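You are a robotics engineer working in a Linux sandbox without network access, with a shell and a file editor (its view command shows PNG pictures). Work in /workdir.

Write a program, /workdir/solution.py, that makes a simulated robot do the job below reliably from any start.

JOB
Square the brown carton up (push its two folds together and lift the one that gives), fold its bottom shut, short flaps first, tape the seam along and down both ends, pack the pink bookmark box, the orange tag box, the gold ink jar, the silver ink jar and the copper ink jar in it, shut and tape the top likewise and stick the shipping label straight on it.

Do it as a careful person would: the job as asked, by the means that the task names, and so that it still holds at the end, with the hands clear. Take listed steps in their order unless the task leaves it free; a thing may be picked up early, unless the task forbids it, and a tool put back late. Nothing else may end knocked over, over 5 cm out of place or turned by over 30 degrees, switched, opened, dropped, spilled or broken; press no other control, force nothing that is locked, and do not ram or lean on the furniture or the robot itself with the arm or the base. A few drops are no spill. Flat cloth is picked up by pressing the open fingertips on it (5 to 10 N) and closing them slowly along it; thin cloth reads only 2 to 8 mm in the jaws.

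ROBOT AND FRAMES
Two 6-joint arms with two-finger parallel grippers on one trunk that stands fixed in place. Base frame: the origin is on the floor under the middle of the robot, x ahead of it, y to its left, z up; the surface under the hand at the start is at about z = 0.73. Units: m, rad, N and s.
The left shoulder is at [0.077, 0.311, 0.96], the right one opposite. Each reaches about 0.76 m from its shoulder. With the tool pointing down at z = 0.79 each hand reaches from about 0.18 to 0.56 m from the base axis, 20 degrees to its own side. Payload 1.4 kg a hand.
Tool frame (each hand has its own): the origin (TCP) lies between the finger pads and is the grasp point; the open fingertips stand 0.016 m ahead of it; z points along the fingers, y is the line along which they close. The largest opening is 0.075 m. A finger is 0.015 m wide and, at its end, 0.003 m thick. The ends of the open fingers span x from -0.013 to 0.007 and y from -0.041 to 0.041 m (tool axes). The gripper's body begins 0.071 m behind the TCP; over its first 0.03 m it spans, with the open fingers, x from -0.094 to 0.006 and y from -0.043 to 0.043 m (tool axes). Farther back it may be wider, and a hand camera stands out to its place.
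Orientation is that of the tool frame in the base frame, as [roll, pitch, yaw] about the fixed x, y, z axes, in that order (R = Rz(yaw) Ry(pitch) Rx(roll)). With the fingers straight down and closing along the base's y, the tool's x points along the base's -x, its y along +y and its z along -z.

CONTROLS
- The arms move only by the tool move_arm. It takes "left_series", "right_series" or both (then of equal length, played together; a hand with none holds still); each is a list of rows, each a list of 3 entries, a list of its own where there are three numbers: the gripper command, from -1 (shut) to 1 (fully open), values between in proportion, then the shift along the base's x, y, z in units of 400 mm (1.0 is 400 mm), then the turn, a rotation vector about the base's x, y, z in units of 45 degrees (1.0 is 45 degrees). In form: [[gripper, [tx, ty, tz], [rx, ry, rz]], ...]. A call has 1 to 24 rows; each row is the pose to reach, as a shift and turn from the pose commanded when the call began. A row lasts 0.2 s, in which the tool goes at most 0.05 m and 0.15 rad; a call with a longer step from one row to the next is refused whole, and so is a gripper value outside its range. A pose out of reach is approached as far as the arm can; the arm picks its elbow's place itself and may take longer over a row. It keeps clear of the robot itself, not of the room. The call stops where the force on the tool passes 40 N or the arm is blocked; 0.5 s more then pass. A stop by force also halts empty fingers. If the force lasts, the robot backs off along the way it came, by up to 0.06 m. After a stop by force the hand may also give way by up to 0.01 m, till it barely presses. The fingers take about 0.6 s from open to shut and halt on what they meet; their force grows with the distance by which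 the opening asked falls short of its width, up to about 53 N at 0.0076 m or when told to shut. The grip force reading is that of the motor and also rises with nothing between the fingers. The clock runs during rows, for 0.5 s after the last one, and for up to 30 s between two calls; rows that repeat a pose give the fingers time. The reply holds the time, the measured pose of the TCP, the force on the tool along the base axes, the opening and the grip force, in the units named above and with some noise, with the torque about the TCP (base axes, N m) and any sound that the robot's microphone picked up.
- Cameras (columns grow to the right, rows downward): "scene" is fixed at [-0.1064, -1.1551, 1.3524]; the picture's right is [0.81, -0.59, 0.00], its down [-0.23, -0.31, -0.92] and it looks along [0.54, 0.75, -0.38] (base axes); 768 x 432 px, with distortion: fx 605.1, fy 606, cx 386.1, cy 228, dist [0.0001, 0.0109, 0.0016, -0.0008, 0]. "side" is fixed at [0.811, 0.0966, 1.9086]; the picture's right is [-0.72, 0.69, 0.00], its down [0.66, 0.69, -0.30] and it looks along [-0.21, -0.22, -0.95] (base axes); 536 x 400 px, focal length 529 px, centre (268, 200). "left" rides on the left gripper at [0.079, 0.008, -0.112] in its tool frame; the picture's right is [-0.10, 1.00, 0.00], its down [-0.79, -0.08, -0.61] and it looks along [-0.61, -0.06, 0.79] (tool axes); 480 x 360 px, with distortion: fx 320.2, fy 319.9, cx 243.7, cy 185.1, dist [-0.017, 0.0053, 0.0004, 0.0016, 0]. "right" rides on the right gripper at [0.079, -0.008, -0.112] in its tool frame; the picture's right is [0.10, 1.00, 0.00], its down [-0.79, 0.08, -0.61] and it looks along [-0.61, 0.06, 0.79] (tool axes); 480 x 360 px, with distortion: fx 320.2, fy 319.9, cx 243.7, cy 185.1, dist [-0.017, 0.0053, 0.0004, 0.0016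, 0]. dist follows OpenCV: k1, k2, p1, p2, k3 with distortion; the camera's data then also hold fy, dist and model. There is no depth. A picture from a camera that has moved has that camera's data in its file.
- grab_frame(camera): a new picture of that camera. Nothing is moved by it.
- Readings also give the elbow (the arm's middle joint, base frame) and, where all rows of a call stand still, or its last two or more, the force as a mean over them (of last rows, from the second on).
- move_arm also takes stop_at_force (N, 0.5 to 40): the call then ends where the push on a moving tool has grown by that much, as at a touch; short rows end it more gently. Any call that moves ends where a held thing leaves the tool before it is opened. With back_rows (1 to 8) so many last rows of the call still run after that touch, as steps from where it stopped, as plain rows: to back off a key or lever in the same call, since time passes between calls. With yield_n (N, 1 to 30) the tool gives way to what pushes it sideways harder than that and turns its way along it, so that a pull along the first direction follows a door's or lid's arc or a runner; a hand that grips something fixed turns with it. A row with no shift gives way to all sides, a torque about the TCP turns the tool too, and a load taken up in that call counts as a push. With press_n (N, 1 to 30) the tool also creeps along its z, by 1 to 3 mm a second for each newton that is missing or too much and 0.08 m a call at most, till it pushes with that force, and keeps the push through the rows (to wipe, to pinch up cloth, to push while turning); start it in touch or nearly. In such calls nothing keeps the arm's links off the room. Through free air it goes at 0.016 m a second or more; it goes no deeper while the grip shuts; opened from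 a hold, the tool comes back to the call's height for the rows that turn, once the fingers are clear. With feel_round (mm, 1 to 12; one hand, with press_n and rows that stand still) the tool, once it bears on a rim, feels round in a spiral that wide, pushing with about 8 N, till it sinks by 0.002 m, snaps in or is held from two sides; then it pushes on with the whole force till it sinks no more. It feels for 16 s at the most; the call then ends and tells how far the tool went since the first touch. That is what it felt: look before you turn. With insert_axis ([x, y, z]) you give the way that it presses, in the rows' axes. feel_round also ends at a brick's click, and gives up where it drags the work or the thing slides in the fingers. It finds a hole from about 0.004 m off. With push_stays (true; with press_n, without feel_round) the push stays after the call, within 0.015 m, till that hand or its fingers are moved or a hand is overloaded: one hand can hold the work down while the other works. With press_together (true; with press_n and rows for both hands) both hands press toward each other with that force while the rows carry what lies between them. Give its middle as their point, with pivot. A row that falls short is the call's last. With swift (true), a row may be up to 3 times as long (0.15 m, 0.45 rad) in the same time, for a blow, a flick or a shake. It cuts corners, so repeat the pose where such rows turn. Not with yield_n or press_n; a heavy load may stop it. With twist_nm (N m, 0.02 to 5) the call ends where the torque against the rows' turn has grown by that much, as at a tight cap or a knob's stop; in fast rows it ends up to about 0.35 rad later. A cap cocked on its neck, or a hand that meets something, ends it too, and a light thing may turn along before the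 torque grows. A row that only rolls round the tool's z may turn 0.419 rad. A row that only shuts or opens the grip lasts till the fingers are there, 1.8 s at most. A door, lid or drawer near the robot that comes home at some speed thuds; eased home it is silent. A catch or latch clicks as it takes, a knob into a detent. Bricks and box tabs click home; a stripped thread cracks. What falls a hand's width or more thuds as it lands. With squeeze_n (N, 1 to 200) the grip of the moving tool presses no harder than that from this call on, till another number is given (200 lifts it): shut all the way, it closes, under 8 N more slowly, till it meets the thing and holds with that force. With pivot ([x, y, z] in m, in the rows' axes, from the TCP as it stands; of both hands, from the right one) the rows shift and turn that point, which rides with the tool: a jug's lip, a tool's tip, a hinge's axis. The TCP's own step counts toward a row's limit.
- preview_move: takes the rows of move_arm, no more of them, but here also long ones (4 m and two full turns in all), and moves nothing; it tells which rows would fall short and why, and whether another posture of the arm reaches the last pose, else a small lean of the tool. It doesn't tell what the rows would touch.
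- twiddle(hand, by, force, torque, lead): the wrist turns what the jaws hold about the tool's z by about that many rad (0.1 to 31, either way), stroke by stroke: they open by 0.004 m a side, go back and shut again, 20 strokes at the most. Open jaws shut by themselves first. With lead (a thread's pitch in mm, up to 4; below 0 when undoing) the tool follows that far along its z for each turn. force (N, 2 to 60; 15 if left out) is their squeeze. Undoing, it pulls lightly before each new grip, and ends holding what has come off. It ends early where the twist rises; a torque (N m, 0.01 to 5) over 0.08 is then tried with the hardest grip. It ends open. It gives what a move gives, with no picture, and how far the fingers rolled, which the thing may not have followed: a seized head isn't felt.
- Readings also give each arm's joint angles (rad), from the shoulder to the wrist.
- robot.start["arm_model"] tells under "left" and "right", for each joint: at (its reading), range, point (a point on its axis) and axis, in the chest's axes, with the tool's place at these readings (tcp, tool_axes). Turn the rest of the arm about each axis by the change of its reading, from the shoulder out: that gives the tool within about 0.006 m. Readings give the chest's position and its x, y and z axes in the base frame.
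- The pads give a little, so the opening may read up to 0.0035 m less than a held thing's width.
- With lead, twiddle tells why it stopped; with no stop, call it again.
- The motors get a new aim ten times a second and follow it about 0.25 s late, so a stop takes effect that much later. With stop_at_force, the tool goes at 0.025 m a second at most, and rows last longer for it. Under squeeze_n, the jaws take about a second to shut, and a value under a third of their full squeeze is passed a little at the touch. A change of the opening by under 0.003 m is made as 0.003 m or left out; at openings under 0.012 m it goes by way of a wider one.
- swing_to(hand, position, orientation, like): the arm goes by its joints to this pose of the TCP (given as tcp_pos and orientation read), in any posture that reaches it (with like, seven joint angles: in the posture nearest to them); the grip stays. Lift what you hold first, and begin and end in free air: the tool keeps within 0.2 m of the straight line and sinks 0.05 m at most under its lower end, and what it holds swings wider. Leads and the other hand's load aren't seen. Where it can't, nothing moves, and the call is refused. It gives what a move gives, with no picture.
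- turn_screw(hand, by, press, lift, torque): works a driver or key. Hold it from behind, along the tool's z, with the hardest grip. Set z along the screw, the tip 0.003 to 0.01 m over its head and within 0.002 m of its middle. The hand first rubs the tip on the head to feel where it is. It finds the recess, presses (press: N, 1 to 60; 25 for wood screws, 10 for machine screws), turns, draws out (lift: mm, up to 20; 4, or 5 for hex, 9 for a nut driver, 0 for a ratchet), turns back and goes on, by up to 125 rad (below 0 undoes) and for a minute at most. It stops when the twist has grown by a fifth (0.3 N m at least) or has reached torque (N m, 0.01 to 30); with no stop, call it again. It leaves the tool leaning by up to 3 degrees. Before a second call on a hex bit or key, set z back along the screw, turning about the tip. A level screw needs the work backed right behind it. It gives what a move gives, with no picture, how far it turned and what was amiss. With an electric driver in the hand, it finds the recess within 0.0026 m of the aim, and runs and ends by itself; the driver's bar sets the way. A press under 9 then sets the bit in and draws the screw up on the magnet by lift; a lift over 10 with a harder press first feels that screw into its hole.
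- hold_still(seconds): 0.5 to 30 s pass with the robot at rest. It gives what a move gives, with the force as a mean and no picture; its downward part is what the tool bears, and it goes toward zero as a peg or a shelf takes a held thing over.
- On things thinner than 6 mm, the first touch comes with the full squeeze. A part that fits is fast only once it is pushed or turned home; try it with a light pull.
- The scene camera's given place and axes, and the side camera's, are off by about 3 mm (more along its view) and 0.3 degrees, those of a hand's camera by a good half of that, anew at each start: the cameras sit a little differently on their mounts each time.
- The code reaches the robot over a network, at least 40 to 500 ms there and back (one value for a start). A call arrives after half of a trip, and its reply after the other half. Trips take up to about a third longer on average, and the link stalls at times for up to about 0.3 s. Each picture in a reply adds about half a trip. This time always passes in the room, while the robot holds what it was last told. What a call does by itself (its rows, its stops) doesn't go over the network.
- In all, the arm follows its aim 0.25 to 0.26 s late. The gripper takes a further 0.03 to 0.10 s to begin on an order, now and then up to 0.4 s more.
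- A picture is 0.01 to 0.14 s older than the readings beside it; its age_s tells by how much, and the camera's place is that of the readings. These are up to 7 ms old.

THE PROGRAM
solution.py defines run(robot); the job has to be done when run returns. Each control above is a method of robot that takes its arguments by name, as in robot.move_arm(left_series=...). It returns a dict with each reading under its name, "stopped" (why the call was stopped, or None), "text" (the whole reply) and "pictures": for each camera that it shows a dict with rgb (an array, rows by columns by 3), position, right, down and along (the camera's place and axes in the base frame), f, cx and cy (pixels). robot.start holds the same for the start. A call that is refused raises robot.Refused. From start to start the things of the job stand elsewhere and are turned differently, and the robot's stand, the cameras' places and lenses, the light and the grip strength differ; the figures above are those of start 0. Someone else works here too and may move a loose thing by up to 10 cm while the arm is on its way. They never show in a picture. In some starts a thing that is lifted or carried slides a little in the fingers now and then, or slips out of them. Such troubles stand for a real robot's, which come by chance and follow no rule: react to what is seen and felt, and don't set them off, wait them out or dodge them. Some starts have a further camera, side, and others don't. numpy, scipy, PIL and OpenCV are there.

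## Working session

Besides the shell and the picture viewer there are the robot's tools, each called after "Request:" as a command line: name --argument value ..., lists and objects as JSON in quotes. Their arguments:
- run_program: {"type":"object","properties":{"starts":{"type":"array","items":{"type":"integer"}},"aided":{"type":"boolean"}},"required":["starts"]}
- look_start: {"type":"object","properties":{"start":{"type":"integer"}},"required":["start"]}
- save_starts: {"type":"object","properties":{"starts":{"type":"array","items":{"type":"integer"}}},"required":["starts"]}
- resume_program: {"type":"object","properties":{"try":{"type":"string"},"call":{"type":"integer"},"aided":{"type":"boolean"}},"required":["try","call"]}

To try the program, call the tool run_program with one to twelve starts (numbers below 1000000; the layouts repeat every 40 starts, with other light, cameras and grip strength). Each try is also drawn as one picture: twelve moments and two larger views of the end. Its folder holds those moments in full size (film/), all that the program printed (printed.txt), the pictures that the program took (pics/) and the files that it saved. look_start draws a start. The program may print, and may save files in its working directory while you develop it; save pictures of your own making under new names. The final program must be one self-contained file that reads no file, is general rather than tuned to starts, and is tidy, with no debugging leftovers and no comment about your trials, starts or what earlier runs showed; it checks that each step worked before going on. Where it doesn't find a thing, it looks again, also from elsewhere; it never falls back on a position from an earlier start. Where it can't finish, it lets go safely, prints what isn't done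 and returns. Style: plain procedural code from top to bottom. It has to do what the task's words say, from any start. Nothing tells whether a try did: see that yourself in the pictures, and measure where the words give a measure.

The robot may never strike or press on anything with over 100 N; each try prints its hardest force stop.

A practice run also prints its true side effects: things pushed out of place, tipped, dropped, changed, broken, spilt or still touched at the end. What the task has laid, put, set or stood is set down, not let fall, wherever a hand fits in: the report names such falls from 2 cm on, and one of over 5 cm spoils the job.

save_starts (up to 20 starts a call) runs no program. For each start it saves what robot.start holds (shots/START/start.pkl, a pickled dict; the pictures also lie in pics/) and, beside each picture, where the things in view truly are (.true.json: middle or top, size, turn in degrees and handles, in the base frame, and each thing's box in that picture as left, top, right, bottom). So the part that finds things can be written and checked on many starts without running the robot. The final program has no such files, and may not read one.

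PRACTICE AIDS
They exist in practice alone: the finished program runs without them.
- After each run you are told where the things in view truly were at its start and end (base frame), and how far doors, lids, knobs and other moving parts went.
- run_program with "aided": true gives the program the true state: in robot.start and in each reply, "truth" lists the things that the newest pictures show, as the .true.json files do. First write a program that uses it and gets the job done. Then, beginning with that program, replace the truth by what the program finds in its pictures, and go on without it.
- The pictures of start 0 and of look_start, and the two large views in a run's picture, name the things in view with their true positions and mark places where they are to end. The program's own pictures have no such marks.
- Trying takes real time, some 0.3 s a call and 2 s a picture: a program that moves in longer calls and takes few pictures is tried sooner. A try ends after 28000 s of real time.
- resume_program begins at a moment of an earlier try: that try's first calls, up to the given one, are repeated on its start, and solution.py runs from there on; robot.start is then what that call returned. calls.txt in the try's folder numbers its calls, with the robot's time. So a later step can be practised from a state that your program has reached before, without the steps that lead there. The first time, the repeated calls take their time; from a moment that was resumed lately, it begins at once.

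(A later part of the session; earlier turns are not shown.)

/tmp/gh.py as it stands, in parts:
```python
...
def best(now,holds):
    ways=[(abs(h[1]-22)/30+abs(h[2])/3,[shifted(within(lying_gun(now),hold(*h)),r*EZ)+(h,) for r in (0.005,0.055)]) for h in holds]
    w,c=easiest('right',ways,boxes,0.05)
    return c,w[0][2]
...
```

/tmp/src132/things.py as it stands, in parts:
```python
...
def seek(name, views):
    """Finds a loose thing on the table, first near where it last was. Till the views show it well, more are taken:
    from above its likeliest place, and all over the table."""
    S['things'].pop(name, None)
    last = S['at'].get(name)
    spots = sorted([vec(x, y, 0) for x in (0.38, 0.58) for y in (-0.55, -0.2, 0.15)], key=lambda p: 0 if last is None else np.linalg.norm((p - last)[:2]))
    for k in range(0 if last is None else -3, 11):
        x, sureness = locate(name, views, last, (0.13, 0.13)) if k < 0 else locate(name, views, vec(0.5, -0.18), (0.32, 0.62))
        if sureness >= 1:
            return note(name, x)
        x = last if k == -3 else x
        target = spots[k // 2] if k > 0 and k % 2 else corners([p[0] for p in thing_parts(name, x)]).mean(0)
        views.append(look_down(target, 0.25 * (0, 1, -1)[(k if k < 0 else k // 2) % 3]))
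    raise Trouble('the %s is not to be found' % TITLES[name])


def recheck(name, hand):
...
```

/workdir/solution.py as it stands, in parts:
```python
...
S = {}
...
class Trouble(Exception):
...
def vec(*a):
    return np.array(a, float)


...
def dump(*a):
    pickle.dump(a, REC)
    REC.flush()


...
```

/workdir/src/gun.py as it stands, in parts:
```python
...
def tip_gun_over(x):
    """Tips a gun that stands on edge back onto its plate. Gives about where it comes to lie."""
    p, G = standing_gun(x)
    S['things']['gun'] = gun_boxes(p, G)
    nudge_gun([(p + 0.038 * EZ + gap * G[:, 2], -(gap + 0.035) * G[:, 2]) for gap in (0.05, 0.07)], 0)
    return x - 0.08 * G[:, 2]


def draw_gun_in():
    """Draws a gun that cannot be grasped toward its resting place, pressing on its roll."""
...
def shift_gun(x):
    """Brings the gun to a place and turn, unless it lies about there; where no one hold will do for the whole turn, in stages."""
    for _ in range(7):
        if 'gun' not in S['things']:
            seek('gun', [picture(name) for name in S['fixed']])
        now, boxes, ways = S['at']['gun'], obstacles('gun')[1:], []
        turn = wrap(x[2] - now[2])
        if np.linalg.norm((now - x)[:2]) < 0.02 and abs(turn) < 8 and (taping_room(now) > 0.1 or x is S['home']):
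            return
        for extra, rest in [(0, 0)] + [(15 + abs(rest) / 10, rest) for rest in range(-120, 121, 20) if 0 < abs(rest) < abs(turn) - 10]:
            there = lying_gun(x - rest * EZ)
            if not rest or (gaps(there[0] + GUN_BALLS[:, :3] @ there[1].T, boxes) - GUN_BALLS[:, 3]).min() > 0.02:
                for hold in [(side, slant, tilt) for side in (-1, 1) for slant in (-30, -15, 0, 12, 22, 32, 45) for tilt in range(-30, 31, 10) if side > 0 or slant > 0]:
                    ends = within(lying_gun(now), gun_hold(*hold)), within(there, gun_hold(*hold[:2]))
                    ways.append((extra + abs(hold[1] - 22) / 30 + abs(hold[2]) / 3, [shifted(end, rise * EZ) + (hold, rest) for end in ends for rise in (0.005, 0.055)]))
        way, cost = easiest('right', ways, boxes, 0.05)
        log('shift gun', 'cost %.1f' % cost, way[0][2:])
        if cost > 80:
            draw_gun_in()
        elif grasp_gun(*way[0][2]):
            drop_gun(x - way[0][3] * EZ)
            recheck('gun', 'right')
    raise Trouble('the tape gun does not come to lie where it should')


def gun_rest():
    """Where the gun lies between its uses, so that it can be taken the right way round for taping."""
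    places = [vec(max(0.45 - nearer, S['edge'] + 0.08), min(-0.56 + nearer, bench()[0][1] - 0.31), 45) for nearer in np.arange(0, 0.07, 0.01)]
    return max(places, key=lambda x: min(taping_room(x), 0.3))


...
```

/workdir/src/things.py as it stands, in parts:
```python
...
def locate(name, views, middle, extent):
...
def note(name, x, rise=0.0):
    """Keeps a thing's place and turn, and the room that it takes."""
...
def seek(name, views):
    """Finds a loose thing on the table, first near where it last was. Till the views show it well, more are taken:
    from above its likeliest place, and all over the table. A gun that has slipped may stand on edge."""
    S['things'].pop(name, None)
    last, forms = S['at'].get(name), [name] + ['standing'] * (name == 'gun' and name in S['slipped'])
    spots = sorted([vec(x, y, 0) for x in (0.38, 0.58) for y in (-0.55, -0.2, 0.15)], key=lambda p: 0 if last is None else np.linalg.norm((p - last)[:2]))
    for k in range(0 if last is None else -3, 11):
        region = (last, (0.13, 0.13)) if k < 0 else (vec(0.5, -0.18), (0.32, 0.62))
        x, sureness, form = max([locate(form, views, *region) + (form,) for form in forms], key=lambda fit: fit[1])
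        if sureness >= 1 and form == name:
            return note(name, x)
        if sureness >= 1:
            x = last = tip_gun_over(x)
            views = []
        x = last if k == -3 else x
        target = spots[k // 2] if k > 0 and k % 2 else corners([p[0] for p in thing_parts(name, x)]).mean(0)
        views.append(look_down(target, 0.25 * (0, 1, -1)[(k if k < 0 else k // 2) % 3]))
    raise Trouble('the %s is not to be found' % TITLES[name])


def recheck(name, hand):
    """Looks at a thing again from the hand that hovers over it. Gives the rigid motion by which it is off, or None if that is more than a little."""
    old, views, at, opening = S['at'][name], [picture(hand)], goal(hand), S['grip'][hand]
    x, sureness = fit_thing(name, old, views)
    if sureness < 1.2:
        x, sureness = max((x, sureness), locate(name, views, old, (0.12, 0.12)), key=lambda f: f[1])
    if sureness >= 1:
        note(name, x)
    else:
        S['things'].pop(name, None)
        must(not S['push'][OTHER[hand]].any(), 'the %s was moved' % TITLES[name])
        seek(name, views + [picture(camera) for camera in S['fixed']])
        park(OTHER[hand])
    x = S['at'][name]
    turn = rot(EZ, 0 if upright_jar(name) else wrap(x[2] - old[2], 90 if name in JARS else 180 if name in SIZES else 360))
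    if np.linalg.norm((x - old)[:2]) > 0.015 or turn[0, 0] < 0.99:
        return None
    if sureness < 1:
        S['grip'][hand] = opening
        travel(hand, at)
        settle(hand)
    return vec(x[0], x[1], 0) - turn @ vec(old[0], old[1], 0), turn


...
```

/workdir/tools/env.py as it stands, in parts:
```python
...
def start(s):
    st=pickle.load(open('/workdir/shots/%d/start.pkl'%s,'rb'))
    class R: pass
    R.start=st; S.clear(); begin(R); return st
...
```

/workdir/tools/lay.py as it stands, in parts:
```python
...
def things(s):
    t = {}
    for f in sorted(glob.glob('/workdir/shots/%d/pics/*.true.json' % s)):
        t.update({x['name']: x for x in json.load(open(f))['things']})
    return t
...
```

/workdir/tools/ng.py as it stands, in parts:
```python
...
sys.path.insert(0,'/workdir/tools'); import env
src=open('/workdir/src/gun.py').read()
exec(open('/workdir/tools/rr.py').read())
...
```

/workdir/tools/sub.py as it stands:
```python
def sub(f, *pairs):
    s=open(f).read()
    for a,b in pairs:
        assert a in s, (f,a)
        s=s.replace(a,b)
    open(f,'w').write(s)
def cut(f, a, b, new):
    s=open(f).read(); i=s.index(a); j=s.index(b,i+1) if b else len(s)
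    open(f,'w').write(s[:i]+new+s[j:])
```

```bash
cd /workdir && for s in 484 485 486 489 490; do echo == $s; grep -A200 STAGE runs/133_start$s/log.txt | grep -E "STAGE|MARK|nudge|TROUBLE|shift gun|fit (standing|gun).*found 0\.[4-9]|stopped" | cut -c1-150 | head -42; python3 - <<E
import pickle
f=open('runs/133_start$s/rec.pkl','rb'); last=None; out=[]
while True:
    try: r=pickle.load(f)
    except Exception: break
    if r[0]=='snap':
        t=r[5] or []; t=t['things'] if isinstance(t,dict) else t
        for x in t:
            if x['name']=='red tape gun':
                k=(tuple(x['centre']),x.get('tilt'),x['yaw'])
                if k!=last: out.append((r[1],)+k); last=k
print(out)
E
done
```

```text
== 484
STAGE 95.56376485189926 (array([ 0.5671, -0.7207, 51.0415]), 0.03911956592145266)
MARK staged 83
  fit standing [ 0.5417 -0.7438 39.3162] found 0.72 doubt 7.0 [('side', 0), ('scene', 0)] 
  fit standing [ 0.5394 -0.7528 39.9183] found 0.43 doubt 2.6 [('right', 646)] 
  fit standing [ 0.5411 -0.7501 37.086 ] found 0.53 doubt 1.6 [('right', 725), ('right', 646)] 
nudge gun cost 1.3 [ 0.5008 -0.7024  0.8277] [ 0.5863 -0.5334 -0.6097] [ 0.0513 -0.0678 -0.    ]
TROUBLE 126 the tape gun is not to be found
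  fit gun [ 0.5995 -0.8495  9.7862] found 0.91 doubt 7.2 [('side', 90)] ERR -7 2 -1
  fit gun [  0.5956  -0.8366 161.9957] found 0.50 doubt 15.6 [('side', 99)] ERR -11 15 151
  fit gun [  0.5933  -0.8486 312.8735] found 0.84 doubt 23.7 [('side', 6)] ERR -13 3 -58
  fit standing [ 0.5909 -0.8302 28.7707] found 0.79 doubt 7.3 [('side', 45)] 
  fit gun [ 0.6002 -0.8572 10.2913] found 0.86 doubt 2.3 [('right', 618)] ERR -6 -6 -1
  fit gun [  0.5967  -0.845  158.6556] found 0.69 doubt 8.2 [('right', 485)] ERR -10 7 148
  fit gun [  0.5912  -0.8479 216.4781] found 0.72 doubt 9.8 [('right', 454)] ERR -15 4 -155
shift gun cost inf ((-1, 12, -30), 0)
nudge gun cost 2.7 [ 0.5792 -0.8248  0.8   ] [ 0.6299 -0.635  -0.4472] [-0.0529  0.1187  0.    ]
  fit gun [ 0.5928 -0.8365 13.1754] found 0.83 doubt 7.1 [('side', 51)] ERR -7 3 -1
  fit gun [  0.5857  -0.8362 313.1189] found 0.63 doubt 24.8 [('side', 27)] ERR -14 3 -61
  fit gun [  0.5849  -0.8253 192.8697] found 0.42 doubt 21.9 [('side', 123)] ERR -15 14 179
  fit standing [ 0.5972 -0.8569 17.9788] found 0.51 doubt 7.3 [('side', 45)] 
[(3, (0.48, -0.55, 0.759), 0, 10.0), (65, (0.429, -0.597, 0.759), 0, 45.0), (87, (0.514, -0.767, 0.779), 90, 36.0), (96, (0.569, -0.864, 0.759), 0, 11.0), (143, (0.563, -0.854, 0.759), 0, 14.0), (154, (0.559, -0.845, 0.759), 0, 18.0), (163, (0.517, -0.773, 0.759), 0, 17.0), (182, (0.43, -0.594, 0.759), 0, 46.0), (190, (0.582, -0.545, 0.759), 0, 30.0), (202, (0.477, -0.536, 0.759), 0, 32.0), (220, (0.429, -0.593, 0.759), 0, 45.0)]
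== 485
STAGE 391.22032144474997 (array([ 0.5968, -0.7379, 29.3294]), 0.02475544234079321)
MARK staged 86
  fit standing [ 0.5695 -0.7641 12.7096] found 0.50 doubt 2.3 [('right', 817)] 
nudge gun cost 1.3 [ 0.5481 -0.708   0.8278] [ 0.609  -0.5073 -0.6097] [ 0.0187 -0.0829 -0.    ]
  fit gun [  0.5875  -0.8676 349.8177] found 0.83 doubt 2.2 [('right', 749)] ERR -2 -6 -0
  fit gun [  0.5827  -0.8657 266.9509] found 0.70 doubt 15.0 [('right', 533)] ERR -7 -4 -83
shift gun cost inf ((-1, 12, -30), 0)
nudge gun cost 3.1 [ 0.569  -0.8333  0.7999] [ 0.6167 -0.6478 -0.4472] [-0.0478  0.1209  0.    ]
  fit gun [  0.5786  -0.8413 356.7311] found 0.87 doubt 2.3 [('right', 472)] ERR -3 -3 -0
  fit gun [ 0.5823 -0.8383 40.0816] found 0.84 doubt 12.2 [('right', 355)] ERR 1 -0 43
  fit gun [ 0.5835 -0.8346 78.2091] found 0.83 doubt 13.5 [('right', 331)] ERR 2 3 81
shift gun cost inf ((-1, 12, -30), 0)
nudge gun cost 2.0 [ 0.5586 -0.8087  0.8003] [ 0.627  -0.6379 -0.4472] [-0.0483  0.1207  0.    ]
  fit gun [  0.5703  -0.8308 350.7057] found 0.73 doubt 11.6 [('right', 598)] ERR -4 -3 -8
  fit gun [ 0.5752 -0.8232 80.5585] found 0.84 doubt 13.5 [('right', 411)] ERR 1 5 82
  fit gun [ 0.5752 -0.8268 49.7251] found 0.85 doubt 14.0 [('right', 275)] ERR 1 1 51
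  fit gun [ 0.5717 -0.8332 -0.8026] found 0.79 doubt 1.7 [('right', 682), ('right', 506)] ERR -2 -6 0
  fit gun [ 0.5756 -0.83   49.8906] found 0.71 doubt 12.4 [('right', 484), ('right', 275)] ERR 2 -2 51
  fit gun [  0.565   -0.8324 289.5151] found 0.60 doubt 9.7 [('right', 694), ('right', 567)] ERR -9 -5 -69
shift gun cost inf ((-1, 12, -30), 0)
nudge gun cost 1.4 [ 0.5544 -0.8001  0.8026] [ 0.5564 -0.5645 -0.6097] [-0.0471  0.1212  0.    ]
  fit gun [ 0.5414 -0.7477  8.9038] found 0.68 doubt 2.3 [('right', 829)] ERR -4 -4 -0
  fit gun [ 0.5442 -0.7447 46.552 ] found 0.50 doubt 12.0 [('right', 625)] ERR -2 -1 38
  fit gun [ 0.5441 -0.7399 89.9556] found 0.52 doubt 10.2 [('right', 668)] ERR -2 4 81
shift gun cost 7.7 ((-1, 32, -20), 0)
  fit gun [ 0.5471 -0.748   9.1786] found 0.44 doubt 2.4 [('right', 316)] ERR 1 -4 0
  fit gun [ 0.4415 -0.5665 44.9707] found 0.76 doubt 1.9 [('right', 276)] ERR -5 -6 -0
MARK gun 147
nudge gun cost 0.4 [ 0.4361 -0.564   0.8079] [ 0.3045 -0.2127 -0.9285] [0.17 0.08 0.  ]
  fit gun [ 0.5986 -0.5232 22.5682] found 0.66 doubt 4.3 [('scene', 226)] ERR -6 -4 -7
  fit gun [  0.5935  -0.5119 171.3091] found 0.42 doubt 4.9 [('side', 198), ('scene', 173)] ERR -11 7 141
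  fit gun [  0.5966  -0.5128 135.4972] found 0.52 doubt 15.2 [('scene', 181)] ERR -8 6 105
  fit gun [ 0.6021 -0.5238 30.0579] found 0.86 doubt 2.2 [('right', 952)] ERR -2 -5 0
  fit gun [  0.5908  -0.5189 242.0018] found 0.79 doubt 13.0 [('right', 652)] ERR -13 0 -148
  fit gun [ 0.6031 -0.5174 89.6278] found 0.74 doubt 12.8 [('right', 697)] ERR -1 2 60
nudge gun cost 0.4 [ 0.5715 -0.5218  0.8079] [ 0.341  -0.1472 -0.9285] [-0.13    0.0032  0.    ]
  fit gun [ 0.4884 -0.5186 16.4604] found 0.72 doubt 3.8 [('scene', 264)] ERR -4 -5 -13
  fit gun [ 0.4906 -0.5154 53.3546] found 0.69 doubt 9.2 [('scene', 255)] ERR -2 -2 24
  fit gun [  0.4874  -0.5195 349.8151] found 0.64 doubt 15.4 [('scene', 278)] ERR -5 -6 -39
[(3, (0.53, -0.526, 0.759), 0, 0.0), (68, (0.424, -0.593, 0.759), 0, 45.0), (90, (0.53, -0.762, 0.779), 90, 13.0), (100, (0.55, -0.86, 0.759), 0, -10.0), (106, (0.542, -0.841, 0.759), 0, -3.0), (116, (0.535, -0.832, 0.759), 0, -1.0), (129, (0.508, -0.755, 0.759), 0, 9.0), (146, (0.422, -0.592, 0.759), 0, 45.0), (154, (0.573, -0.543, 0.759), 0, 30.0), (166, (0.461, -0.537, 0.759), 0, 29.0), (184, (0.426, -0.585, 0.759), 0, 46.0)]
== 486
STAGE 101.09130644345792 (array([ 0.6109, -0.5645, 61.6185]), 0.03932579515761289)
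MARK staged 80
  fit gun [ 0.6046 -0.6323 36.7152] found 0.88 doubt 14.8 [('scene', 134)] ERR 171 -79 -8
  fit gun [ 0.6051 -0.6269 85.691 ] found 0.83 doubt 16.2 [('scene', 183)] ERR 171 -74 41
  fit gun [  0.6032  -0.624  117.6139] found 0.84 doubt 16.0 [('scene', 203)] ERR 169 -71 73
  fit gun [ 0.6091 -0.6368 29.181 ] found 0.87 doubt 2.2 [('right', 625)] ERR 4 -3 -1
  fit gun [ 0.6104 -0.6319 78.7066] found 0.59 doubt 9.9 [('right', 765)] ERR 5 2 49
  fit gun [  0.609   -0.6289 109.3474] found 0.59 doubt 9.9 [('right', 709)] ERR 4 5 79
shift gun cost 8.5 ((-1, 45, -20), 0)
  fit gun [ 0.6082 -0.637  29.5079] found 0.48 doubt 2.2 [('right', 180)] ERR 3 -3 -0
  fit gun [ 0.6068 -0.6364 29.7297] found 0.72 doubt 2.0 [('side', 189), ('right', 179)] ERR 1 -2 -0
  fit gun [ 0.6088 -0.6361 72.6379] found 0.57 doubt 14.7 [('right', 151), ('side', 146)] ERR 4 -2 43
  fit gun [  0.5983  -0.6221 134.6456] found 0.76 doubt 17.1 [('side', 180)] ERR -7 12 105
  fit gun [ 0.6114 -0.6339 29.4597] found 0.91 doubt 2.2 [('right', 732)] ERR 6 0 -1
  fit gun [ 0.6129 -0.6296 70.0071] found 0.61 doubt 10.1 [('right', 768)] ERR 8 5 40
  fit gun [  0.6089  -0.6238 137.5461] found 0.64 doubt 9.2 [('right', 722)] ERR 4 10 108
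  fit standing [ 0.6074 -0.6372 40.329 ] found 0.44 doubt 2.2 [('right', 757)] 
  fit gun [ 0.4371 -0.5539 44.7684] found 0.63 doubt 2.1 [('right', 149)] ERR -0 -2 -1
  fit gun [  0.4251  -0.5486 237.7547] found 0.49 doubt 21.1 [('right', 48)] ERR -12 3 -168
  fit gun [ 0.439  -0.5552 43.3978] found 0.47 doubt 2.5 [('right', 183)] ERR 1 -4 -3
  fit gun [ 0.4368 -0.553  44.872 ] found 0.79 doubt 1.9 [('side', 228), ('right', 148)] ERR -1 -2 -1
  fit gun [ 0.4368 -0.5452 97.1072] found 0.54 doubt 12.8 [('side', 251), ('right', 136)] ERR -1 6 51
  fit gun [  0.4264  -0.553  319.1404] found 0.57 doubt 13.9 [('side', 275)] ERR -11 -2 -87
  fit gun [ 0.4379 -0.5546 44.6853] found 0.91 doubt 2.2 [('right', 789)] ERR 0 -3 -1
  fit gun [ 0.4379 -0.5499 86.5609] found 0.65 doubt 11.2 [('right', 808)] ERR 0 2 41
  fit gun [  0.4253  -0.5479 221.9268] found 0.70 doubt 8.3 [('right', 287), ('side', 269)] ERR -12 4 176
MARK gun 124
nudge gun cost 0.4 [ 0.4325 -0.5522  0.8079] [ 0.308  -0.2075 -0.9285] [0.17 0.08 0.  ]
  fit gun [ 0.5956 -0.5048 31.3363] found 0.66 doubt 3.7 [('scene', 277)] ERR -4 -2 -9
  fit gun [ 0.5965 -0.4997 81.4101] found 0.58 doubt 14.0 [('scene', 257)] ERR -3 3 41
  fit gun [  0.5907  -0.4938 158.5184] found 0.58 doubt 7.2 [('scene', 223), ('side', 148)] ERR -9 9 119
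  fit gun [ 0.5994 -0.5048 38.9565] found 0.86 doubt 2.2 [('right', 939)] ERR -0 -2 -1
  fit gun [  0.5983  -0.497  115.4045] found 0.69 doubt 9.3 [('right', 802)] ERR -1 6 75
  fit gun [  0.5871  -0.503  265.8318] found 0.65 doubt 8.3 [('right', 433), ('side', 245)] ERR -13 0 -134
nudge gun cost 0.4 [ 0.5684 -0.5043  0.8078] [ 0.3449 -0.1379 -0.9285] [-0.1299 -0.0042  0.    ]
  fit gun [ 0.4934 -0.5068 43.086 ] found 0.87 doubt 2.7 [('scene', 264), ('side', 197)] ERR -2 1 -1
  fit gun [ 0.4903 -0.5097  1.3894] found 0.65 doubt 11.9 [('scene', 289), ('side', 261)] ERR -5 -2 -43
  fit gun [  0.4937  -0.5002 105.0059] found 0.63 doubt 15.0 [('scene', 317)] ERR -2 7 61
  fit gun [ 0.4959 -0.5094 43.3065] found 0.91 doubt 2.2 [('right', 970)] ERR 0 -2 -1
  fit gun [ 0.4969 -0.5064 70.4691] found 0.68 doubt 9.0 [('right', 930)] ERR 1 1 26
  fit gun [  0.4954  -0.5025 108.2307] found 0.64 doubt 10.0 [('right', 896)] ERR -0 5 64
shift gun cost 0.1 ((-1, 22, 0), 0)
[(3, (0.484, -0.603, 0.759), 0, -1.0), (62, (0.41, -0.584, 0.759), 0, 45.0), (84, (0.574, -0.658, 0.759), 0, 30.0), (113, (0.414, -0.583, 0.759), 0, 46.0), (132, (0.573, -0.532, 0.759), 0, 40.0), (144, (0.471, -0.538, 0.759), 0, 44.0), (162, (0.412, -0.58, 0.759), 0, 44.0)]
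== 489
STAGE 121.26443519978143 (array([ 0.6093, -0.7431, 36.3908]), 0.03668728477580436)
MARK staged 86
  fit standing [ 0.5964 -0.7617 47.2925] found 0.45 doubt 10.6 [('side', 0), ('scene', 0)] 
  fit standing [ 0.6284 -0.7546 41.2944] found 0.43 doubt 1.9 [('right', 683), ('right', 601)] 
  fit standing [  0.4746   0.1198 273.3912] found 0.47 doubt 3.8 [('side', 384)] 
  fit standing [  0.4757   0.1466 269.611 ] found 0.55 doubt 1.6 [('left', 1013), ('left', 993)] 
nudge gun cost 24.7 [0.5184 0.1403 0.8309] [ 0.451   0.4323 -0.7809] [-0.085   0.0006 -0.    ]
TROUBLE 113 the right arm finds no free way
  fit standing [ 0.5964 -0.7619 47.7408] found 0.48 doubt 10.9 [('side', 0), ('scene', 0)] 
  fit standing [ 0.6361 -0.7573 42.3294] found 0.47 doubt 2.6 [('right', 639)] 
nudge gun cost 2.5 [ 0.5782 -0.696   0.825 ] [ 0.7098 -0.5442 -0.4472] [ 0.0707 -0.0776 -0.    ]
  fit gun [ 0.6561 -0.8616  5.1068] found 0.61 doubt 2.3 [('right', 616)] ERR 4 -13 0
  fit gun [  0.6461  -0.8562 251.7531] found 0.53 doubt 16.0 [('right', 335)] ERR -6 -8 -113
  fit gun [ 0.6593 -0.8537 88.4989] found 0.44 doubt 16.2 [('right', 356)] ERR 7 -5 83
shift gun cost inf ((-1, 12, -30), 0)
nudge gun cost inf [ 0.6551 -0.8616  0.809 ] [ 0. -0. -1.] [-0.0672  0.1113  0.    ]
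TROUBLE 133 the tape gun is out of reach
  fit gun [ 0.6546 -0.8628  4.405 ] found 0.71 doubt 2.5 [('right', 642)] ERR 2 -14 -1
  fit gun [ 0.6592 -0.8589 61.4968] found 0.47 doubt 12.9 [('right', 518)] ERR 7 -10 56
  fit gun [  0.6478  -0.862  286.4403] found 0.58 doubt 14.5 [('right', 335)] ERR -5 -13 -79
  fit standing [ 0.6517 -0.8559 17.7452] found 0.40 doubt 2.7 [('right', 691)] 
shift gun cost inf ((-1, 12, -30), 0)
nudge gun cost inf [ 0.6536 -0.8628  0.809 ] [ 0. -0. -1.] [-0.0666  0.1116  0.    ]
TROUBLE 143 the tape gun is out of reach
[(3, (0.517, -0.531, 0.759), 0, 15.0), (68, (0.426, -0.59, 0.759), 0, 46.0), (90, (0.59, -0.766, 0.792), 90, 32.0), (133, (0.614, -0.857, 0.759), 0, 5.0)]
== 490
STAGE 143.9286074306488 (array([ 0.6111, -0.6762, 44.138 ]), 0.03758446961587754)
MARK staged 84
  fit gun [ 0.6119 -0.7484 33.3577] found 0.83 doubt 4.2 [('right', 625)] ERR 3 -7 -6
  fit gun [ 0.613  -0.7453 63.1075] found 0.75 doubt 9.5 [('right', 562)] ERR 4 -4 24
  fit gun [  0.612   -0.7409 105.1725] found 0.73 doubt 10.9 [('right', 581)] ERR 3 1 66
  fit gun [ 0.6131 -0.7482 38.9958] found 0.87 doubt 1.6 [('right', 679), ('right', 610)] ERR 4 -7 -0
  fit gun [  0.6054  -0.7387 175.8732] found 0.61 doubt 3.0 [('right', 587), ('right', 477)] ERR -4 3 137
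  fit gun [  0.6126  -0.7412 105.3183] found 0.65 doubt 8.9 [('right', 581), ('right', 574)] ERR 3 0 66
  fit standing [ 0.6176 -0.7537 45.7967] found 0.40 doubt 1.8 [('right', 734), ('right', 605)] 
  fit standing [  0.5895  -0.7313 240.0798] found 0.42 doubt 4.8 [('right', 588)] 
shift gun cost inf ((-1, 12, -30), 0)
nudge gun cost 1.3 [ 0.588  -0.7208  0.8028] [ 0.6206 -0.493  -0.6097] [-0.0756  0.1058  0.    ]
  fit gun [ 0.5494 -0.6469 67.378 ] found 0.87 doubt 12.7 [('side', 223), ('scene', 157)] ERR 1 -1 11
  fit gun [  0.5484  -0.6435 102.9633] found 0.83 doubt 12.0 [('side', 253), ('scene', 181)] ERR -0 2 47
  fit gun [ 0.5485 -0.6501 36.8133] found 0.86 doubt 12.9 [('scene', 175), ('side', 154)] ERR -0 -4 -19
  fit gun [ 0.5544 -0.6492 55.081 ] found 0.79 doubt 2.3 [('right', 801)] ERR 6 -3 -1
  fit gun [ 0.5544 -0.6457 86.0172] found 0.53 doubt 11.4 [('right', 761)] ERR 6 0 30
  fit gun [  0.5525  -0.6428 117.526 ] found 0.50 doubt 10.5 [('right', 783)] ERR 4 3 62
shift gun cost 10.6 ((-1, 12, -30), 0)
  fit gun [ 0.5549 -0.6484 55.2322] found 0.82 doubt 1.9 [('right', 354)] ERR 6 -2 -1
TROUBLE 109 the fingers missed the tape gun
shift gun cost 10.6 ((-1, 12, -30), 0)
  fit gun [ 0.5403 -0.6525 61.3389] found 0.57 doubt 2.1 [('right', 322)] ERR 6 -4 -10
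shift gun cost 11.3 ((1, -15, -30), 0)
  fit gun [ 0.5412 -0.6612 60.036 ] found 0.45 doubt 8.1 [('right', 843)] ERR 7 -13 -11
  fit gun [ 0.541  -0.6598 70.8219] found 0.90 doubt 1.8 [('right', 946)] ERR 7 -11 -0
  fit gun [ 0.5409 -0.6595 70.8094] found 0.90 doubt 1.8 [('right', 1102)] ERR 7 -11 -0
  fit gun [  0.5372  -0.6538 137.9923] found 0.79 doubt 13.2 [('right', 471)] ERR 3 -5 67
shift gun cost 11.9 ((1, -30, -30), 0)
  fit gun [ 0.541  -0.6597 71.3646] found 0.74 doubt 2.1 [('right', 891)] ERR 7 -11 0
  #129 r [ 564. -789.  799.] e [ 23. -24.  53.] F [ 0. -0.  3.] w50.1/0 stopped in row 3 (right hand): the arm was blocked (hand on something 
TROUBLE 130 the fingers missed the tape gun
shift gun cost 11.9 ((1, -30, -30), 0)
  fit gun [ 0.5445 -0.6696 80.4082] found 0.77 doubt 2.0 [('right', 761)] ERR 10 -8 0
  fit gun [ 0.5447 -0.6695 80.3505] found 0.79 doubt 2.0 [('right', 496)] ERR 10 -8 0
shift gun cost inf ((-1, 12, -30), 0)
nudge gun cost 0.4 [ 0.5258 -0.6458  0.8079] [ 0.2986 -0.2209 -0.9285] [-0.0694  0.1099  0.    ]
  fit gun [ 0.4939 -0.5917 75.3915] found 0.90 doubt 3.0 [('side', 317), ('scene', 178)] ERR 1 -4 -2
  fit gun [  0.492   -0.5876 118.1039] found 0.65 doubt 12.2 [('side', 338), ('scene', 203)] ERR -1 0 41
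  fit gun [ 0.4937 -0.5948 39.6464] found 0.74 doubt 10.9 [('side', 229), ('scene', 189)] ERR 1 -7 -37
  fit gun [ 0.4981 -0.5912 75.913 ] found 0.89 doubt 2.2 [('right', 874)] ERR 5 -3 -1
  fit gun [  0.4861  -0.5873 205.2925] found 0.61 doubt 6.1 [('right', 531), ('side', 373)] ERR -7 1 128
[(3, (0.469, -0.569, 0.759), 0, 1.0), (66, (0.42, -0.589, 0.759), 0, 46.0), (88, (0.582, -0.77, 0.759), 0, 39.0), (98, (0.531, -0.681, 0.759), 0, 56.0), (119, (0.526, -0.687, 0.759), 0, 71.0), (140, (0.533, -0.701, 0.759), 0, 80.0), (147, (0.489, -0.627, 0.759), 0, 77.0), (173, (0.639, -0.577, 0.759), 0, 56.0), (184, (0.575, -0.545, 0.759), 0, 94.0), (201, (0.426, -0.581, 0.759), 0, 45.0)]
```

```bash
cd /workdir && python3 - <<'E'
exec(open('tools/sub.py').read())
sub('src/things.py',
("""    last, forms = S['at'].get(name), [name] + ['standing'] * (name == 'gun' and name in S['slipped'])
""", """    last = S['at'].get(name)
"""),
("""        region = (last, (0.13, 0.13)) if k < 0 else (vec(0.5, -0.18), (0.32, 0.62))
        x, sureness, form = max([locate(form, views, *region) + (form,) for form in forms], key=lambda fit: fit[1])
        if sureness >= 1 and form == name:
            return note(name, x)
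        if sureness >= 1:
            x = last = tip_gun_over(x)
            views = []
""", """        x, sureness = locate(name, views, last, (0.13, 0.13)) if k < 0 else locate(name, views, vec(0.5, -0.18), (0.32, 0.62))
        if name == 'gun' and name in S['slipped'] and sureness < 1.4:
            x, standing = max((x, sureness - 1e-6), locate('standing', views, vec(0.5, -0.58), (0.22, 0.27)), key=lambda fit: fit[1])
            if standing > max(sureness, 1):
                tip_gun_over(x)
                raise Trouble('the tape gun stood on edge')
        if sureness >= 1:
            return note(name, x)
"""),
)
sub('src/things.py', ("max((x, sureness - 1e-6), locate", "max((x, sureness), locate"))
sub('src/gun.py',
('''    """Tips a gun that stands on edge back onto its plate. Gives about where it comes to lie."""''','''    """Tips a gun that stands on edge back onto its plate."""'''),
("    return x - 0.08 * G[:, 2]\n", "    S['at']['gun'] = x - 0.09 * G[:, 2]\n"),
("""        if cost > 80:
            draw_gun_in()""", """        if cost > (9 if 'gun' in S['slipped'] and np.linalg.norm((now - gun_rest())[:2]) > 0.1 else 80):
            draw_gun_in()"""),
("    for _ in range(7):\n        if 'gun' not in", "    for _ in range(8):\n        if 'gun' not in"),
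)
E
grep -h "shift gun" runs/13[02]_*/log.txt runs/12[4-9]_*/log.txt | awk '{print int($4)}' | sort -n | uniq -c | tr '\n' ';'; echo; sed -n '/^def seek/,/^def recheck/p' src/things.py; sed -n '/^def shift_gun/,/^def gun_rest/p' src/gun.py; ./m.sh full; (OMP_NUM_THREADS=1 LIM=12 timeout 200 python3 tools/dry.py 3 | tail -5); python3 tools/clean.py; wc solution.py
```

```text
     97 0;      5 1;      1 2;      3 3;      2 5;      2 6;      2 9;      1 13;
def seek(name, views):
    """Finds a loose thing on the table, first near where it last was. Till the views show it well, more are taken:
    from above its likeliest place, and all over the table. A gun that has slipped may stand on edge."""
    S['things'].pop(name, None)
    last = S['at'].get(name)
    spots = sorted([vec(x, y, 0) for x in (0.38, 0.58) for y in (-0.55, -0.2, 0.15)], key=lambda p: 0 if last is None else np.linalg.norm((p - last)[:2]))
    for k in range(0 if last is None else -3, 11):
        x, sureness = locate(name, views, last, (0.13, 0.13)) if k < 0 else locate(name, views, vec(0.5, -0.18), (0.32, 0.62))
        if name == 'gun' and name in S['slipped'] and sureness < 1.4:
            x, standing = max((x, sureness), locate('standing', views, vec(0.5, -0.58), (0.22, 0.27)), key=lambda fit: fit[1])
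            if standing > max(sureness, 1):
                tip_gun_over(x)
                raise Trouble('the tape gun stood on edge')
        if sureness >= 1:
            return note(name, x)
        x = last if k == -3 else x
        target = spots[k // 2] if k > 0 and k % 2 else corners([p[0] for p in thing_parts(name, x)]).mean(0)
        views.append(look_down(target, 0.25 * (0, 1, -1)[(k if k < 0 else k // 2) % 3]))
    raise Trouble('the %s is not to be found' % TITLES[name])


def recheck(name, hand):
def shift_gun(x):
    """Brings the gun to a place and turn, unless it lies about there; where no one hold will do for the whole turn, in stages."""
    for _ in range(8):
        if 'gun' not in S['things']:
            seek('gun', [picture(name) for name in S['fixed']])
        now, boxes, ways = S['at']['gun'], obstacles('gun')[1:], []
        turn = wrap(x[2] - now[2])
        if np.linalg.norm((now - x)[:2]) < 0.02 and abs(turn) < 8 and (taping_room(now) > 0.1 or x is S['home']):
            return
        for extra, rest in [(0, 0)] + [(15 + abs(rest) / 10, rest) for rest in range(-120, 121, 20) if 0 < abs(rest) < abs(turn) - 10]:
            there = lying_gun(x - rest * EZ)
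            if not rest or (gaps(there[0] + GUN_BALLS[:, :3] @ there[1].T, boxes) - GUN_BALLS[:, 3]).min() > 0.02:
                for hold in [(side, slant, tilt) for side in (-1, 1) for slant in (-30, -15, 0, 12, 22, 32, 45) for tilt in range(-30, 31, 10) if side > 0 or slant > 0]:
                    ends = within(lying_gun(now), gun_hold(*hold)), within(there, gun_hold(*hold[:2]))
                    ways.append((extra + abs(hold[1] - 22) / 30 + abs(hold[2]) / 3, [shifted(end, rise * EZ) + (hold, rest) for end in ends for rise in (0.005, 0.055)]))
        way, cost = easiest('right', ways, boxes, 0.05)
        log('shift gun', 'cost %.1f' % cost, way[0][2:])
        if cost > (9 if 'gun' in S['slipped'] and np.linalg.norm((now - gun_rest())[:2]) > 0.1 else 80):
            draw_gun_in()
        elif grasp_gun(*way[0][2]):
            drop_gun(x - way[0][3] * EZ)
            recheck('gun', 'right')
    raise Trouble('the tape gun does not come to lie where it should')


def gun_rest():
 3 190c 376s 6s  |  While shutting and taping the bottom: the tape does not take hold. 
unused top: []
2649 lines; longest [176, 187, 188, 193, 194]
  2648  19317 136751 solution.py
```

```bash
cd /workdir && grep -nE "\blog\(|mark\(|truth|pickle|open\(|dump|judge|error\(|print\(|^import|^from|time\.|start[0-9]|trial|debug" solution.py; echo; awk 'length>168{print NR": "length": "$0}' solution.py; echo; grep -nE '^\s*#' solution.py | cut -c1-200; python3 -m pyflakes solution.py 2>/dev/null | head; sed -n 1,40p solution.py; tail -12 solution.py
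```

```text
7:import numpy as np
8:import cv2
9:from scipy.optimize import least_squares
10:from scipy.spatial.transform import Rotation
722:                hues=np.log(soft[..., :2] / soft[..., 1:]), glare=ramp(soft[..., 0], 240, 258), free=(rgba[..., 3] > 0.99).astype(np.uint8), arms=np.zeros((0, 4)), likeness={})
770:            like = np.log(light) / 0.4 - np.maximum(np.hypot(a, b) - 0.15, 0) / 0.1
2465:    blue = cv2.morphologyEx(np.log(np.maximum(view['look'] @ vec(1, -1 / 9, -1 / 3), 1)), cv2.MORPH_CLOSE, np.ones((7, 7)))
2574:        print('Not done: the label is stuck on %.0f degrees askew.' % abs(askew))
2630:            print('While %s: %s.' % (what, trouble))
2636:                print('While letting go: %s.' % trouble)
2646:            print('Not done: %s.' % '; '.join(what for what, _, _ in STEPS[i:]))
2648:    print('The carton is packed, taped and labelled.')

722: 176:                 hues=np.log(soft[..., :2] / soft[..., 1:]), glare=ramp(soft[..., 0], 240, 258), free=(rgba[..., 3] > 0.99).astype(np.uint8), arms=np.zeros((0, 4)), likeness={})
871: 194:     sure = change / (change + 0.1 * np.maximum(look[:, :-12, 0], look[:, 12:, 0]) + 3) * (0.15 + 0.85 * inner) * (1 - np.where(line['backed'][:, None], 0.4, 0.75 * outer * ~lit)) * free[:, 6:-6]
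913: 187:         slopes = np.stack([np.vstack(vertices(make(x + change[:n] + 0.01 * d))) - np.vstack(vertices(parts)) for d in np.diag(spread)] or [np.vstack(vertices(parts))], -1)[..., :n] / 0.01
1099: 172:     peaks = search(lambda x: thing_parts(name, x)[:None if name in ('gun', 'standing') else 1], views, [] if name == 'tray' else known(name), middle, extent, step, yaws, 3)
1207: 173:     x, found, _, information = refine(lambda x: carton_parts(altered(c, x)), np.zeros(15), spread, views, known('carton'), slop, (0.018, 0.012, 0.007, 0.004, 0.003), blur=1)
1317: 170:         return np.concatenate([view['weight'] @ np.r_[p - view['pose'][0], rotvec(R @ view['pose'][1].T)] for view, (p, R) in zip(views, poses)] + [fault / FAULT_SPREAD])
1347: 175:     return max((refine(flat_parts, x + vec(0, 0, a), vec(0.02, 0.02, 5), views, [], slops(views), (0.015, 0.008, 0.004, 0.003))[:2] for a in (0, 180)), key=lambda fit: fit[1])
1532: 193:                                        [(*lifter_pose(foot, u, a, 14, tilt, twist), tilt, twist) for a in (c['opened'], 75)]) for tilt in range(-30, 31, 10) for twist in (0, 15, 30)], boxes, 0)
1541: 174:     for x in [vec(ahead, side - aside, yaw) for ahead in max(S['edge'] + 0.065, 0.36) + np.arange(0, 0.05, 0.02) for aside in (0.21, 0.24, 0.27) for yaw in range(60, 86, 5)]:
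1587: 170:             pushed = move(left=[stop_pose(foot, u, twist, -0.002, max(slant, flattest)) + ((4 - force) * u - 10 * EZ,)], right=[goal('right') + (force * u,)], turn=0.015)
1593: 174:             must(move(left=[stop_pose(foot, u, twist, -0.002) + (0.85 * left,)], right=[lifter(opened, 14, ahead) + (right,)], step=0.01, rest=0), 'the carton does not give')
1623: 188:     move(left=[stop_pose(foot2 + ahead * u2, u2, 0, height, lean) for ahead, height, lean in ((0.008, 0.035, 55), (0.03, 0.07, 45))], right=[shifted(goal('right'), 0.01 * EZ - 0.04 * u2)])
1866: 170:     steps = [(0.07, 0.008, 0.075), (0.025, 0.008, 0.075), (0, 0.016, 0.075), (-0.032, 0.02, 0.075), (-0.032, 0.012, 0.045), (-0.032, 0.004, 0.02), (-0.032, 0.003, 0.006)]
2130: 169:                 for hold in [(side, slant, tilt) for side in (-1, 1) for slant in (-30, -15, 0, 12, 22, 32, 45) for tilt in range(-30, 31, 10) if side > 0 or slant > 0]:
2132: 169:                     ways.append((extra + abs(hold[1] - 22) / 30 + abs(hold[2]) / 3, [shifted(end, rise * EZ) + (hold, rest) for end in ends for rise in (0.005, 0.055)]))
2197: 174:     stroke = [beyond(gun_at(middle - s * along + z * EZ, along, lean), S['hold']) for s, z, lean in ((0, 0.012, 12), (0.06, 0.012, 32), (0.12, 0.012, 50), (0.13, -0.06, 54))]

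29:# ---------------------------------------------------------------- geometry
109:# ---------------------------------------------------------------- the arms' model
220:# ---------------------------------------------------------------- moving
367:# ---------------------------------------------------------------- planning
571:        # What is carried is kept low, so that it does not fall far if it slips.
617:# ---------------------------------------------------------------- the carton's model
692:# ---------------------------------------------------------------- pictures
694:# A colour's direction from the table's hue (red over green, green over blue), its tolerance, and the strengths between which it sets in.
813:# ---------------------------------------------------------------- fitting shapes to pictures
942:        # Squared as complex numbers, the slopes of an edge are the same whichever of its sides is the brighter.
967:# ---------------------------------------------------------------- how the things look
971:# For each thing the step and the turns with which it is sought, and the share of its outline that must be found.
1273:# ---------------------------------------------------------------- calibration
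1410:# ---------------------------------------------------------------- squaring the carton up
1641:# ---------------------------------------------------------------- turning the carton over
1755:# ---------------------------------------------------------------- folding the flaps
1777:    # Folded far, a long flap takes the gripper's body past the end of the opposite one, which needs room to spare.
1842:        # A short flap that is still steep is only pressed down, as the empty carton would slide away from a push.
2003:# ---------------------------------------------------------------- the tape gun
2257:# ---------------------------------------------------------------- packing
2262:# Where each thing goes: along the seam, across it and above the floor. The near end stays free for its flap to be creased.
2317:            # The wrist would merely come down on a flap's edge, while the fingers would push the carton aside.
2446:# ---------------------------------------------------------------- the label
2577:# ---------------------------------------------------------------- the job
"""Squares a flat carton up, shuts and tapes its bottom, packs it, shuts and tapes its top and labels it.

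The soft arms are calibrated on the flat carton and led by their friction and load. Things are found by fitting
their outlines to the pictures. Each step checks its result, and is tried anew from a fresh look where it failed.
Places are in metres in the base frame, angles in degrees except those of the joints; a pose is (place, axes).
"""
import numpy as np
import cv2
from scipy.optimize import least_squares
from scipy.spatial.transform import Rotation

S = {}
HANDS = ('left', 'right')
OTHER = {'left': 'right', 'right': 'left'}
EX, EY, EZ = np.eye(3)
TABLE = 0.73
LOW = np.array([-2.58, -1.535, 0.035, -1.535, -1.535, -2.059])
HIGH = np.array([2.58, 2.059, 3.05, 1.535, 1.535, 2.059])
DRAG = np.radians([0.42, 1.0, 1.0, 1.0, 1.1, 0.85])
STIFF = np.array([80.0, 80.0, 80.0, 10.0, 10.0, 10.0])
TIP = np.array([0.001, 0.0, 0.016])
TIP_CORNERS = np.array([[x, y, 0.016] for x in (-0.004, 0.007) for y in (-0.002, 0.002)])


class Trouble(Exception):
    pass


# ---------------------------------------------------------------- geometry

def vec(*a):
    return np.array(a, float)


def unit(v):
    v = np.asarray(v, float)
    return v / np.linalg.norm(v)


def heading(deg):
        if S['taken']:
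            break
    return False


def run(robot):
    begin(robot)
    for i, step in enumerate(STEPS):
        if not attempt(*step):
            print('Not done: %s.' % '; '.join(what for what, _, _ in STEPS[i:]))
            return
    print('The carton is packed, taped and labelled.')
```

```bash
cd /workdir && cat > tools/wrap.py <<'E'
import ast, io, tokenize
LIM = 140
src = open('/workdir/solution.py').read()


def breaks(text):
    """For each line, the places where it may be broken: column, depth, column of the open bracket, rank."""
    out, stack, prev, lam = {}, [], None, []
    for t in tokenize.generate_tokens(io.StringIO(text).readline):
        if t.type in (tokenize.NL, tokenize.NEWLINE, tokenize.COMMENT, tokenize.INDENT, tokenize.DEDENT):
            continue
        if stack and prev and prev.end[0] == t.start[0] and prev.end[1] < t.start[1]:
            rank = 0 if t.string == 'for' else 0.3 if prev.string == ',' else 0.5 if t.string in ('if', 'else', 'and', 'or') else 0.8 if t.string in ('+', '-') else 1.3 if t.string in ('*', '@', '&') else None
            if rank is not None and not (prev.string == ',' and stack[-1][2]):
                out.setdefault(t.start[0], []).append((t.start[1], len(stack), stack[-1][1], rank))
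        if t.string == 'for' and stack: stack[-1][2] = True
        if t.string == 'in' and stack: stack[-1][2] = False
        if t.type == tokenize.OP and t.string in '([{':
            stack.append([t.start[0], t.start[1], False])
        elif t.type == tokenize.OP and t.string in ')]}':
            stack.pop()
        prev = t
    return out


text = src
for _ in range(4):
    where, lines = breaks(text), text.split('\n')
    for n in range(len(lines), 0, -1):
        line = lines[n - 1]
        if len(line) <= LIM:
            continue
        indent, options = len(line) - len(line.lstrip()), []
        for col, depth, bracket, rank in where.get(n, []):
            rest = len(line) - col
            pad = bracket + 1 if bracket + 1 + rest <= LIM and bracket < 75 else None
            if col - 1 <= LIM and col > indent + 25:
                cost = depth + rank + (1.2 if pad is None else 0) + (rest < 22) * 1.5 + abs(col - 95) / 150
                pad = indent + 8 if pad is None else pad
                options.append((cost + 2 * (pad + rest > LIM), col, pad))
        if options and (len(line) > LIM + 10 or min(options)[0] < 2.6):
            _, col, pad = min(options)
            lines[n - 1:n] = [line[:col].rstrip(), ' ' * pad + line[col:]]
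    text = '\n'.join(lines)
assert ast.dump(ast.parse(text)) == ast.dump(ast.parse(src))
open('/workdir/solution.py', 'w').write(text)
L = [len(l) for l in text.split('\n')]
print(len(L), 'lines;', sum(l > 150 for l in L), 'over 150; longest', sorted(L)[-5:])
E
python3 tools/clean.py && cp solution.py /tmp/prewrap.py && python3 tools/wrap.py && diff /tmp/prewrap.py solution.py | grep '^>' | awk 'NR%2==1{a=$0} NR%2==0 && (NR/2)%9==0 {print a; print $0}' | cut -c3- | head -50; echo ----; awk 'length>150{print NR": "$0}' solution.py
```

```text
unused top: []
2649 lines; longest [176, 187, 188, 193, 194]
2727 lines; 4 over 150; longest [149, 151, 156, 161, 162]
                hues=np.log(soft[..., :2] / soft[..., 1:]), glare=ramp(soft[..., 0], 240, 258),
                free=(rgba[..., 3] > 0.99).astype(np.uint8), arms=np.zeros((0, 4)), likeness={})
                J[:, n + 6 * i:n + 6 * i + 6] = -np.c_[line['out'],
                                                       np.cross(line['points'] - view['pose'][0], line['out'])] * np.repeat(slops[i], 3)
                best = max(best, (vec(*ranged(view, at)[:2], 0), sureness if close_up(view, at[None]) else sureness / 1.6),
                           key=lambda fit: fit[1])
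    _, found, change, information = refine(lambda _: parts, vec(), vec(), [view], [], [slop],
                                           (0.02, 0.012, 0.007, 0.004, 0.003, 0.002), 0.005)
        slide(x, [(abs(offset) * 15, (LONG + WIDE) / 2 * EX, offset * EZ) for offset in (0, -0.03, 0.03)]
              + [(3, (TALL / 2 + FLAP) * EZ, 0)], TABLE, 3.5)
    (cost, way), extra, states = min(((flap_holds('right', states, flaps), extra, states) for extra, states in choices),
                                     key=lambda b: b[0][0] + b[1])
    return tip_at(vec(-0.1 if slant < -20 * side else -0.08, -0.025, 0) - 0.016 * rot(EX, tilt) @ EZ,
                  rot(EX, tilt) @ rot(EY, -slant) @ frame(-EZ, side * EX))
                if z and gaps(vec(x, y, z + half[2]) + np.linspace(-1, 1, 5)[:, None] * (half[0] - half[1]) * A[:, 0],
                              others).min() > half[1] + 0.018:
----
1109:     """Fits a thing near x in the two views that show that place best. Gives its place and turn, and how sure that is: from 1 on it can be grasped by it."""
1334:     """Corrects a view's pose by the flat carton; the pose may be off by wide degrees. Gives the share of the outline found, the pose and what is known of it."""
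1876:     With the sweep of a next flap, the hand then makes itself narrow. Below is the flap that the other hand holds, with the pose by which it leaves."""
2139:     """Moves the gun with the shut fingertips by the easiest of these strokes, each a start and a shift, pressing down with a force. Its place is then unknown."""
```

```bash
cd /workdir && python3 - <<'E'
exec(open('tools/sub.py').read())
import glob
def rep(a,b):
    for f in glob.glob('src/*.py'):
        s=open(f).read()
        if a in s: open(f,'w').write(s.replace(a,b)); return
    print('MISSING',a)
rep("show that place best. Gives its place", "show that place best.\n    Gives its place")
rep("by wide degrees. Gives the share", "by wide degrees.\n    Gives the share")
rep("makes itself narrow. Below is", "makes itself narrow.\n    Below is")
rep("pressing down with a force. Its place is then unknown.", "pressing down with a force.\n    Its place is then unknown.")
E
python3 tools/clean.py && python3 tools/wrap.py && python3 -c "
import runpy; g=runpy.run_path('solution.py'); print(g['TRIES'], len(g['STEPS']))" && cp solution.py /tmp/clean134.py && md5sum solution.py
```

```text
unused top: []
2653 lines; longest [176, 187, 188, 193, 194]
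2731 lines; 0 over 150; longest [147, 147, 148, 149, 149]
6 15
3f2ba018472a9ff165f2f9b9da4c86a7  solution.py
```

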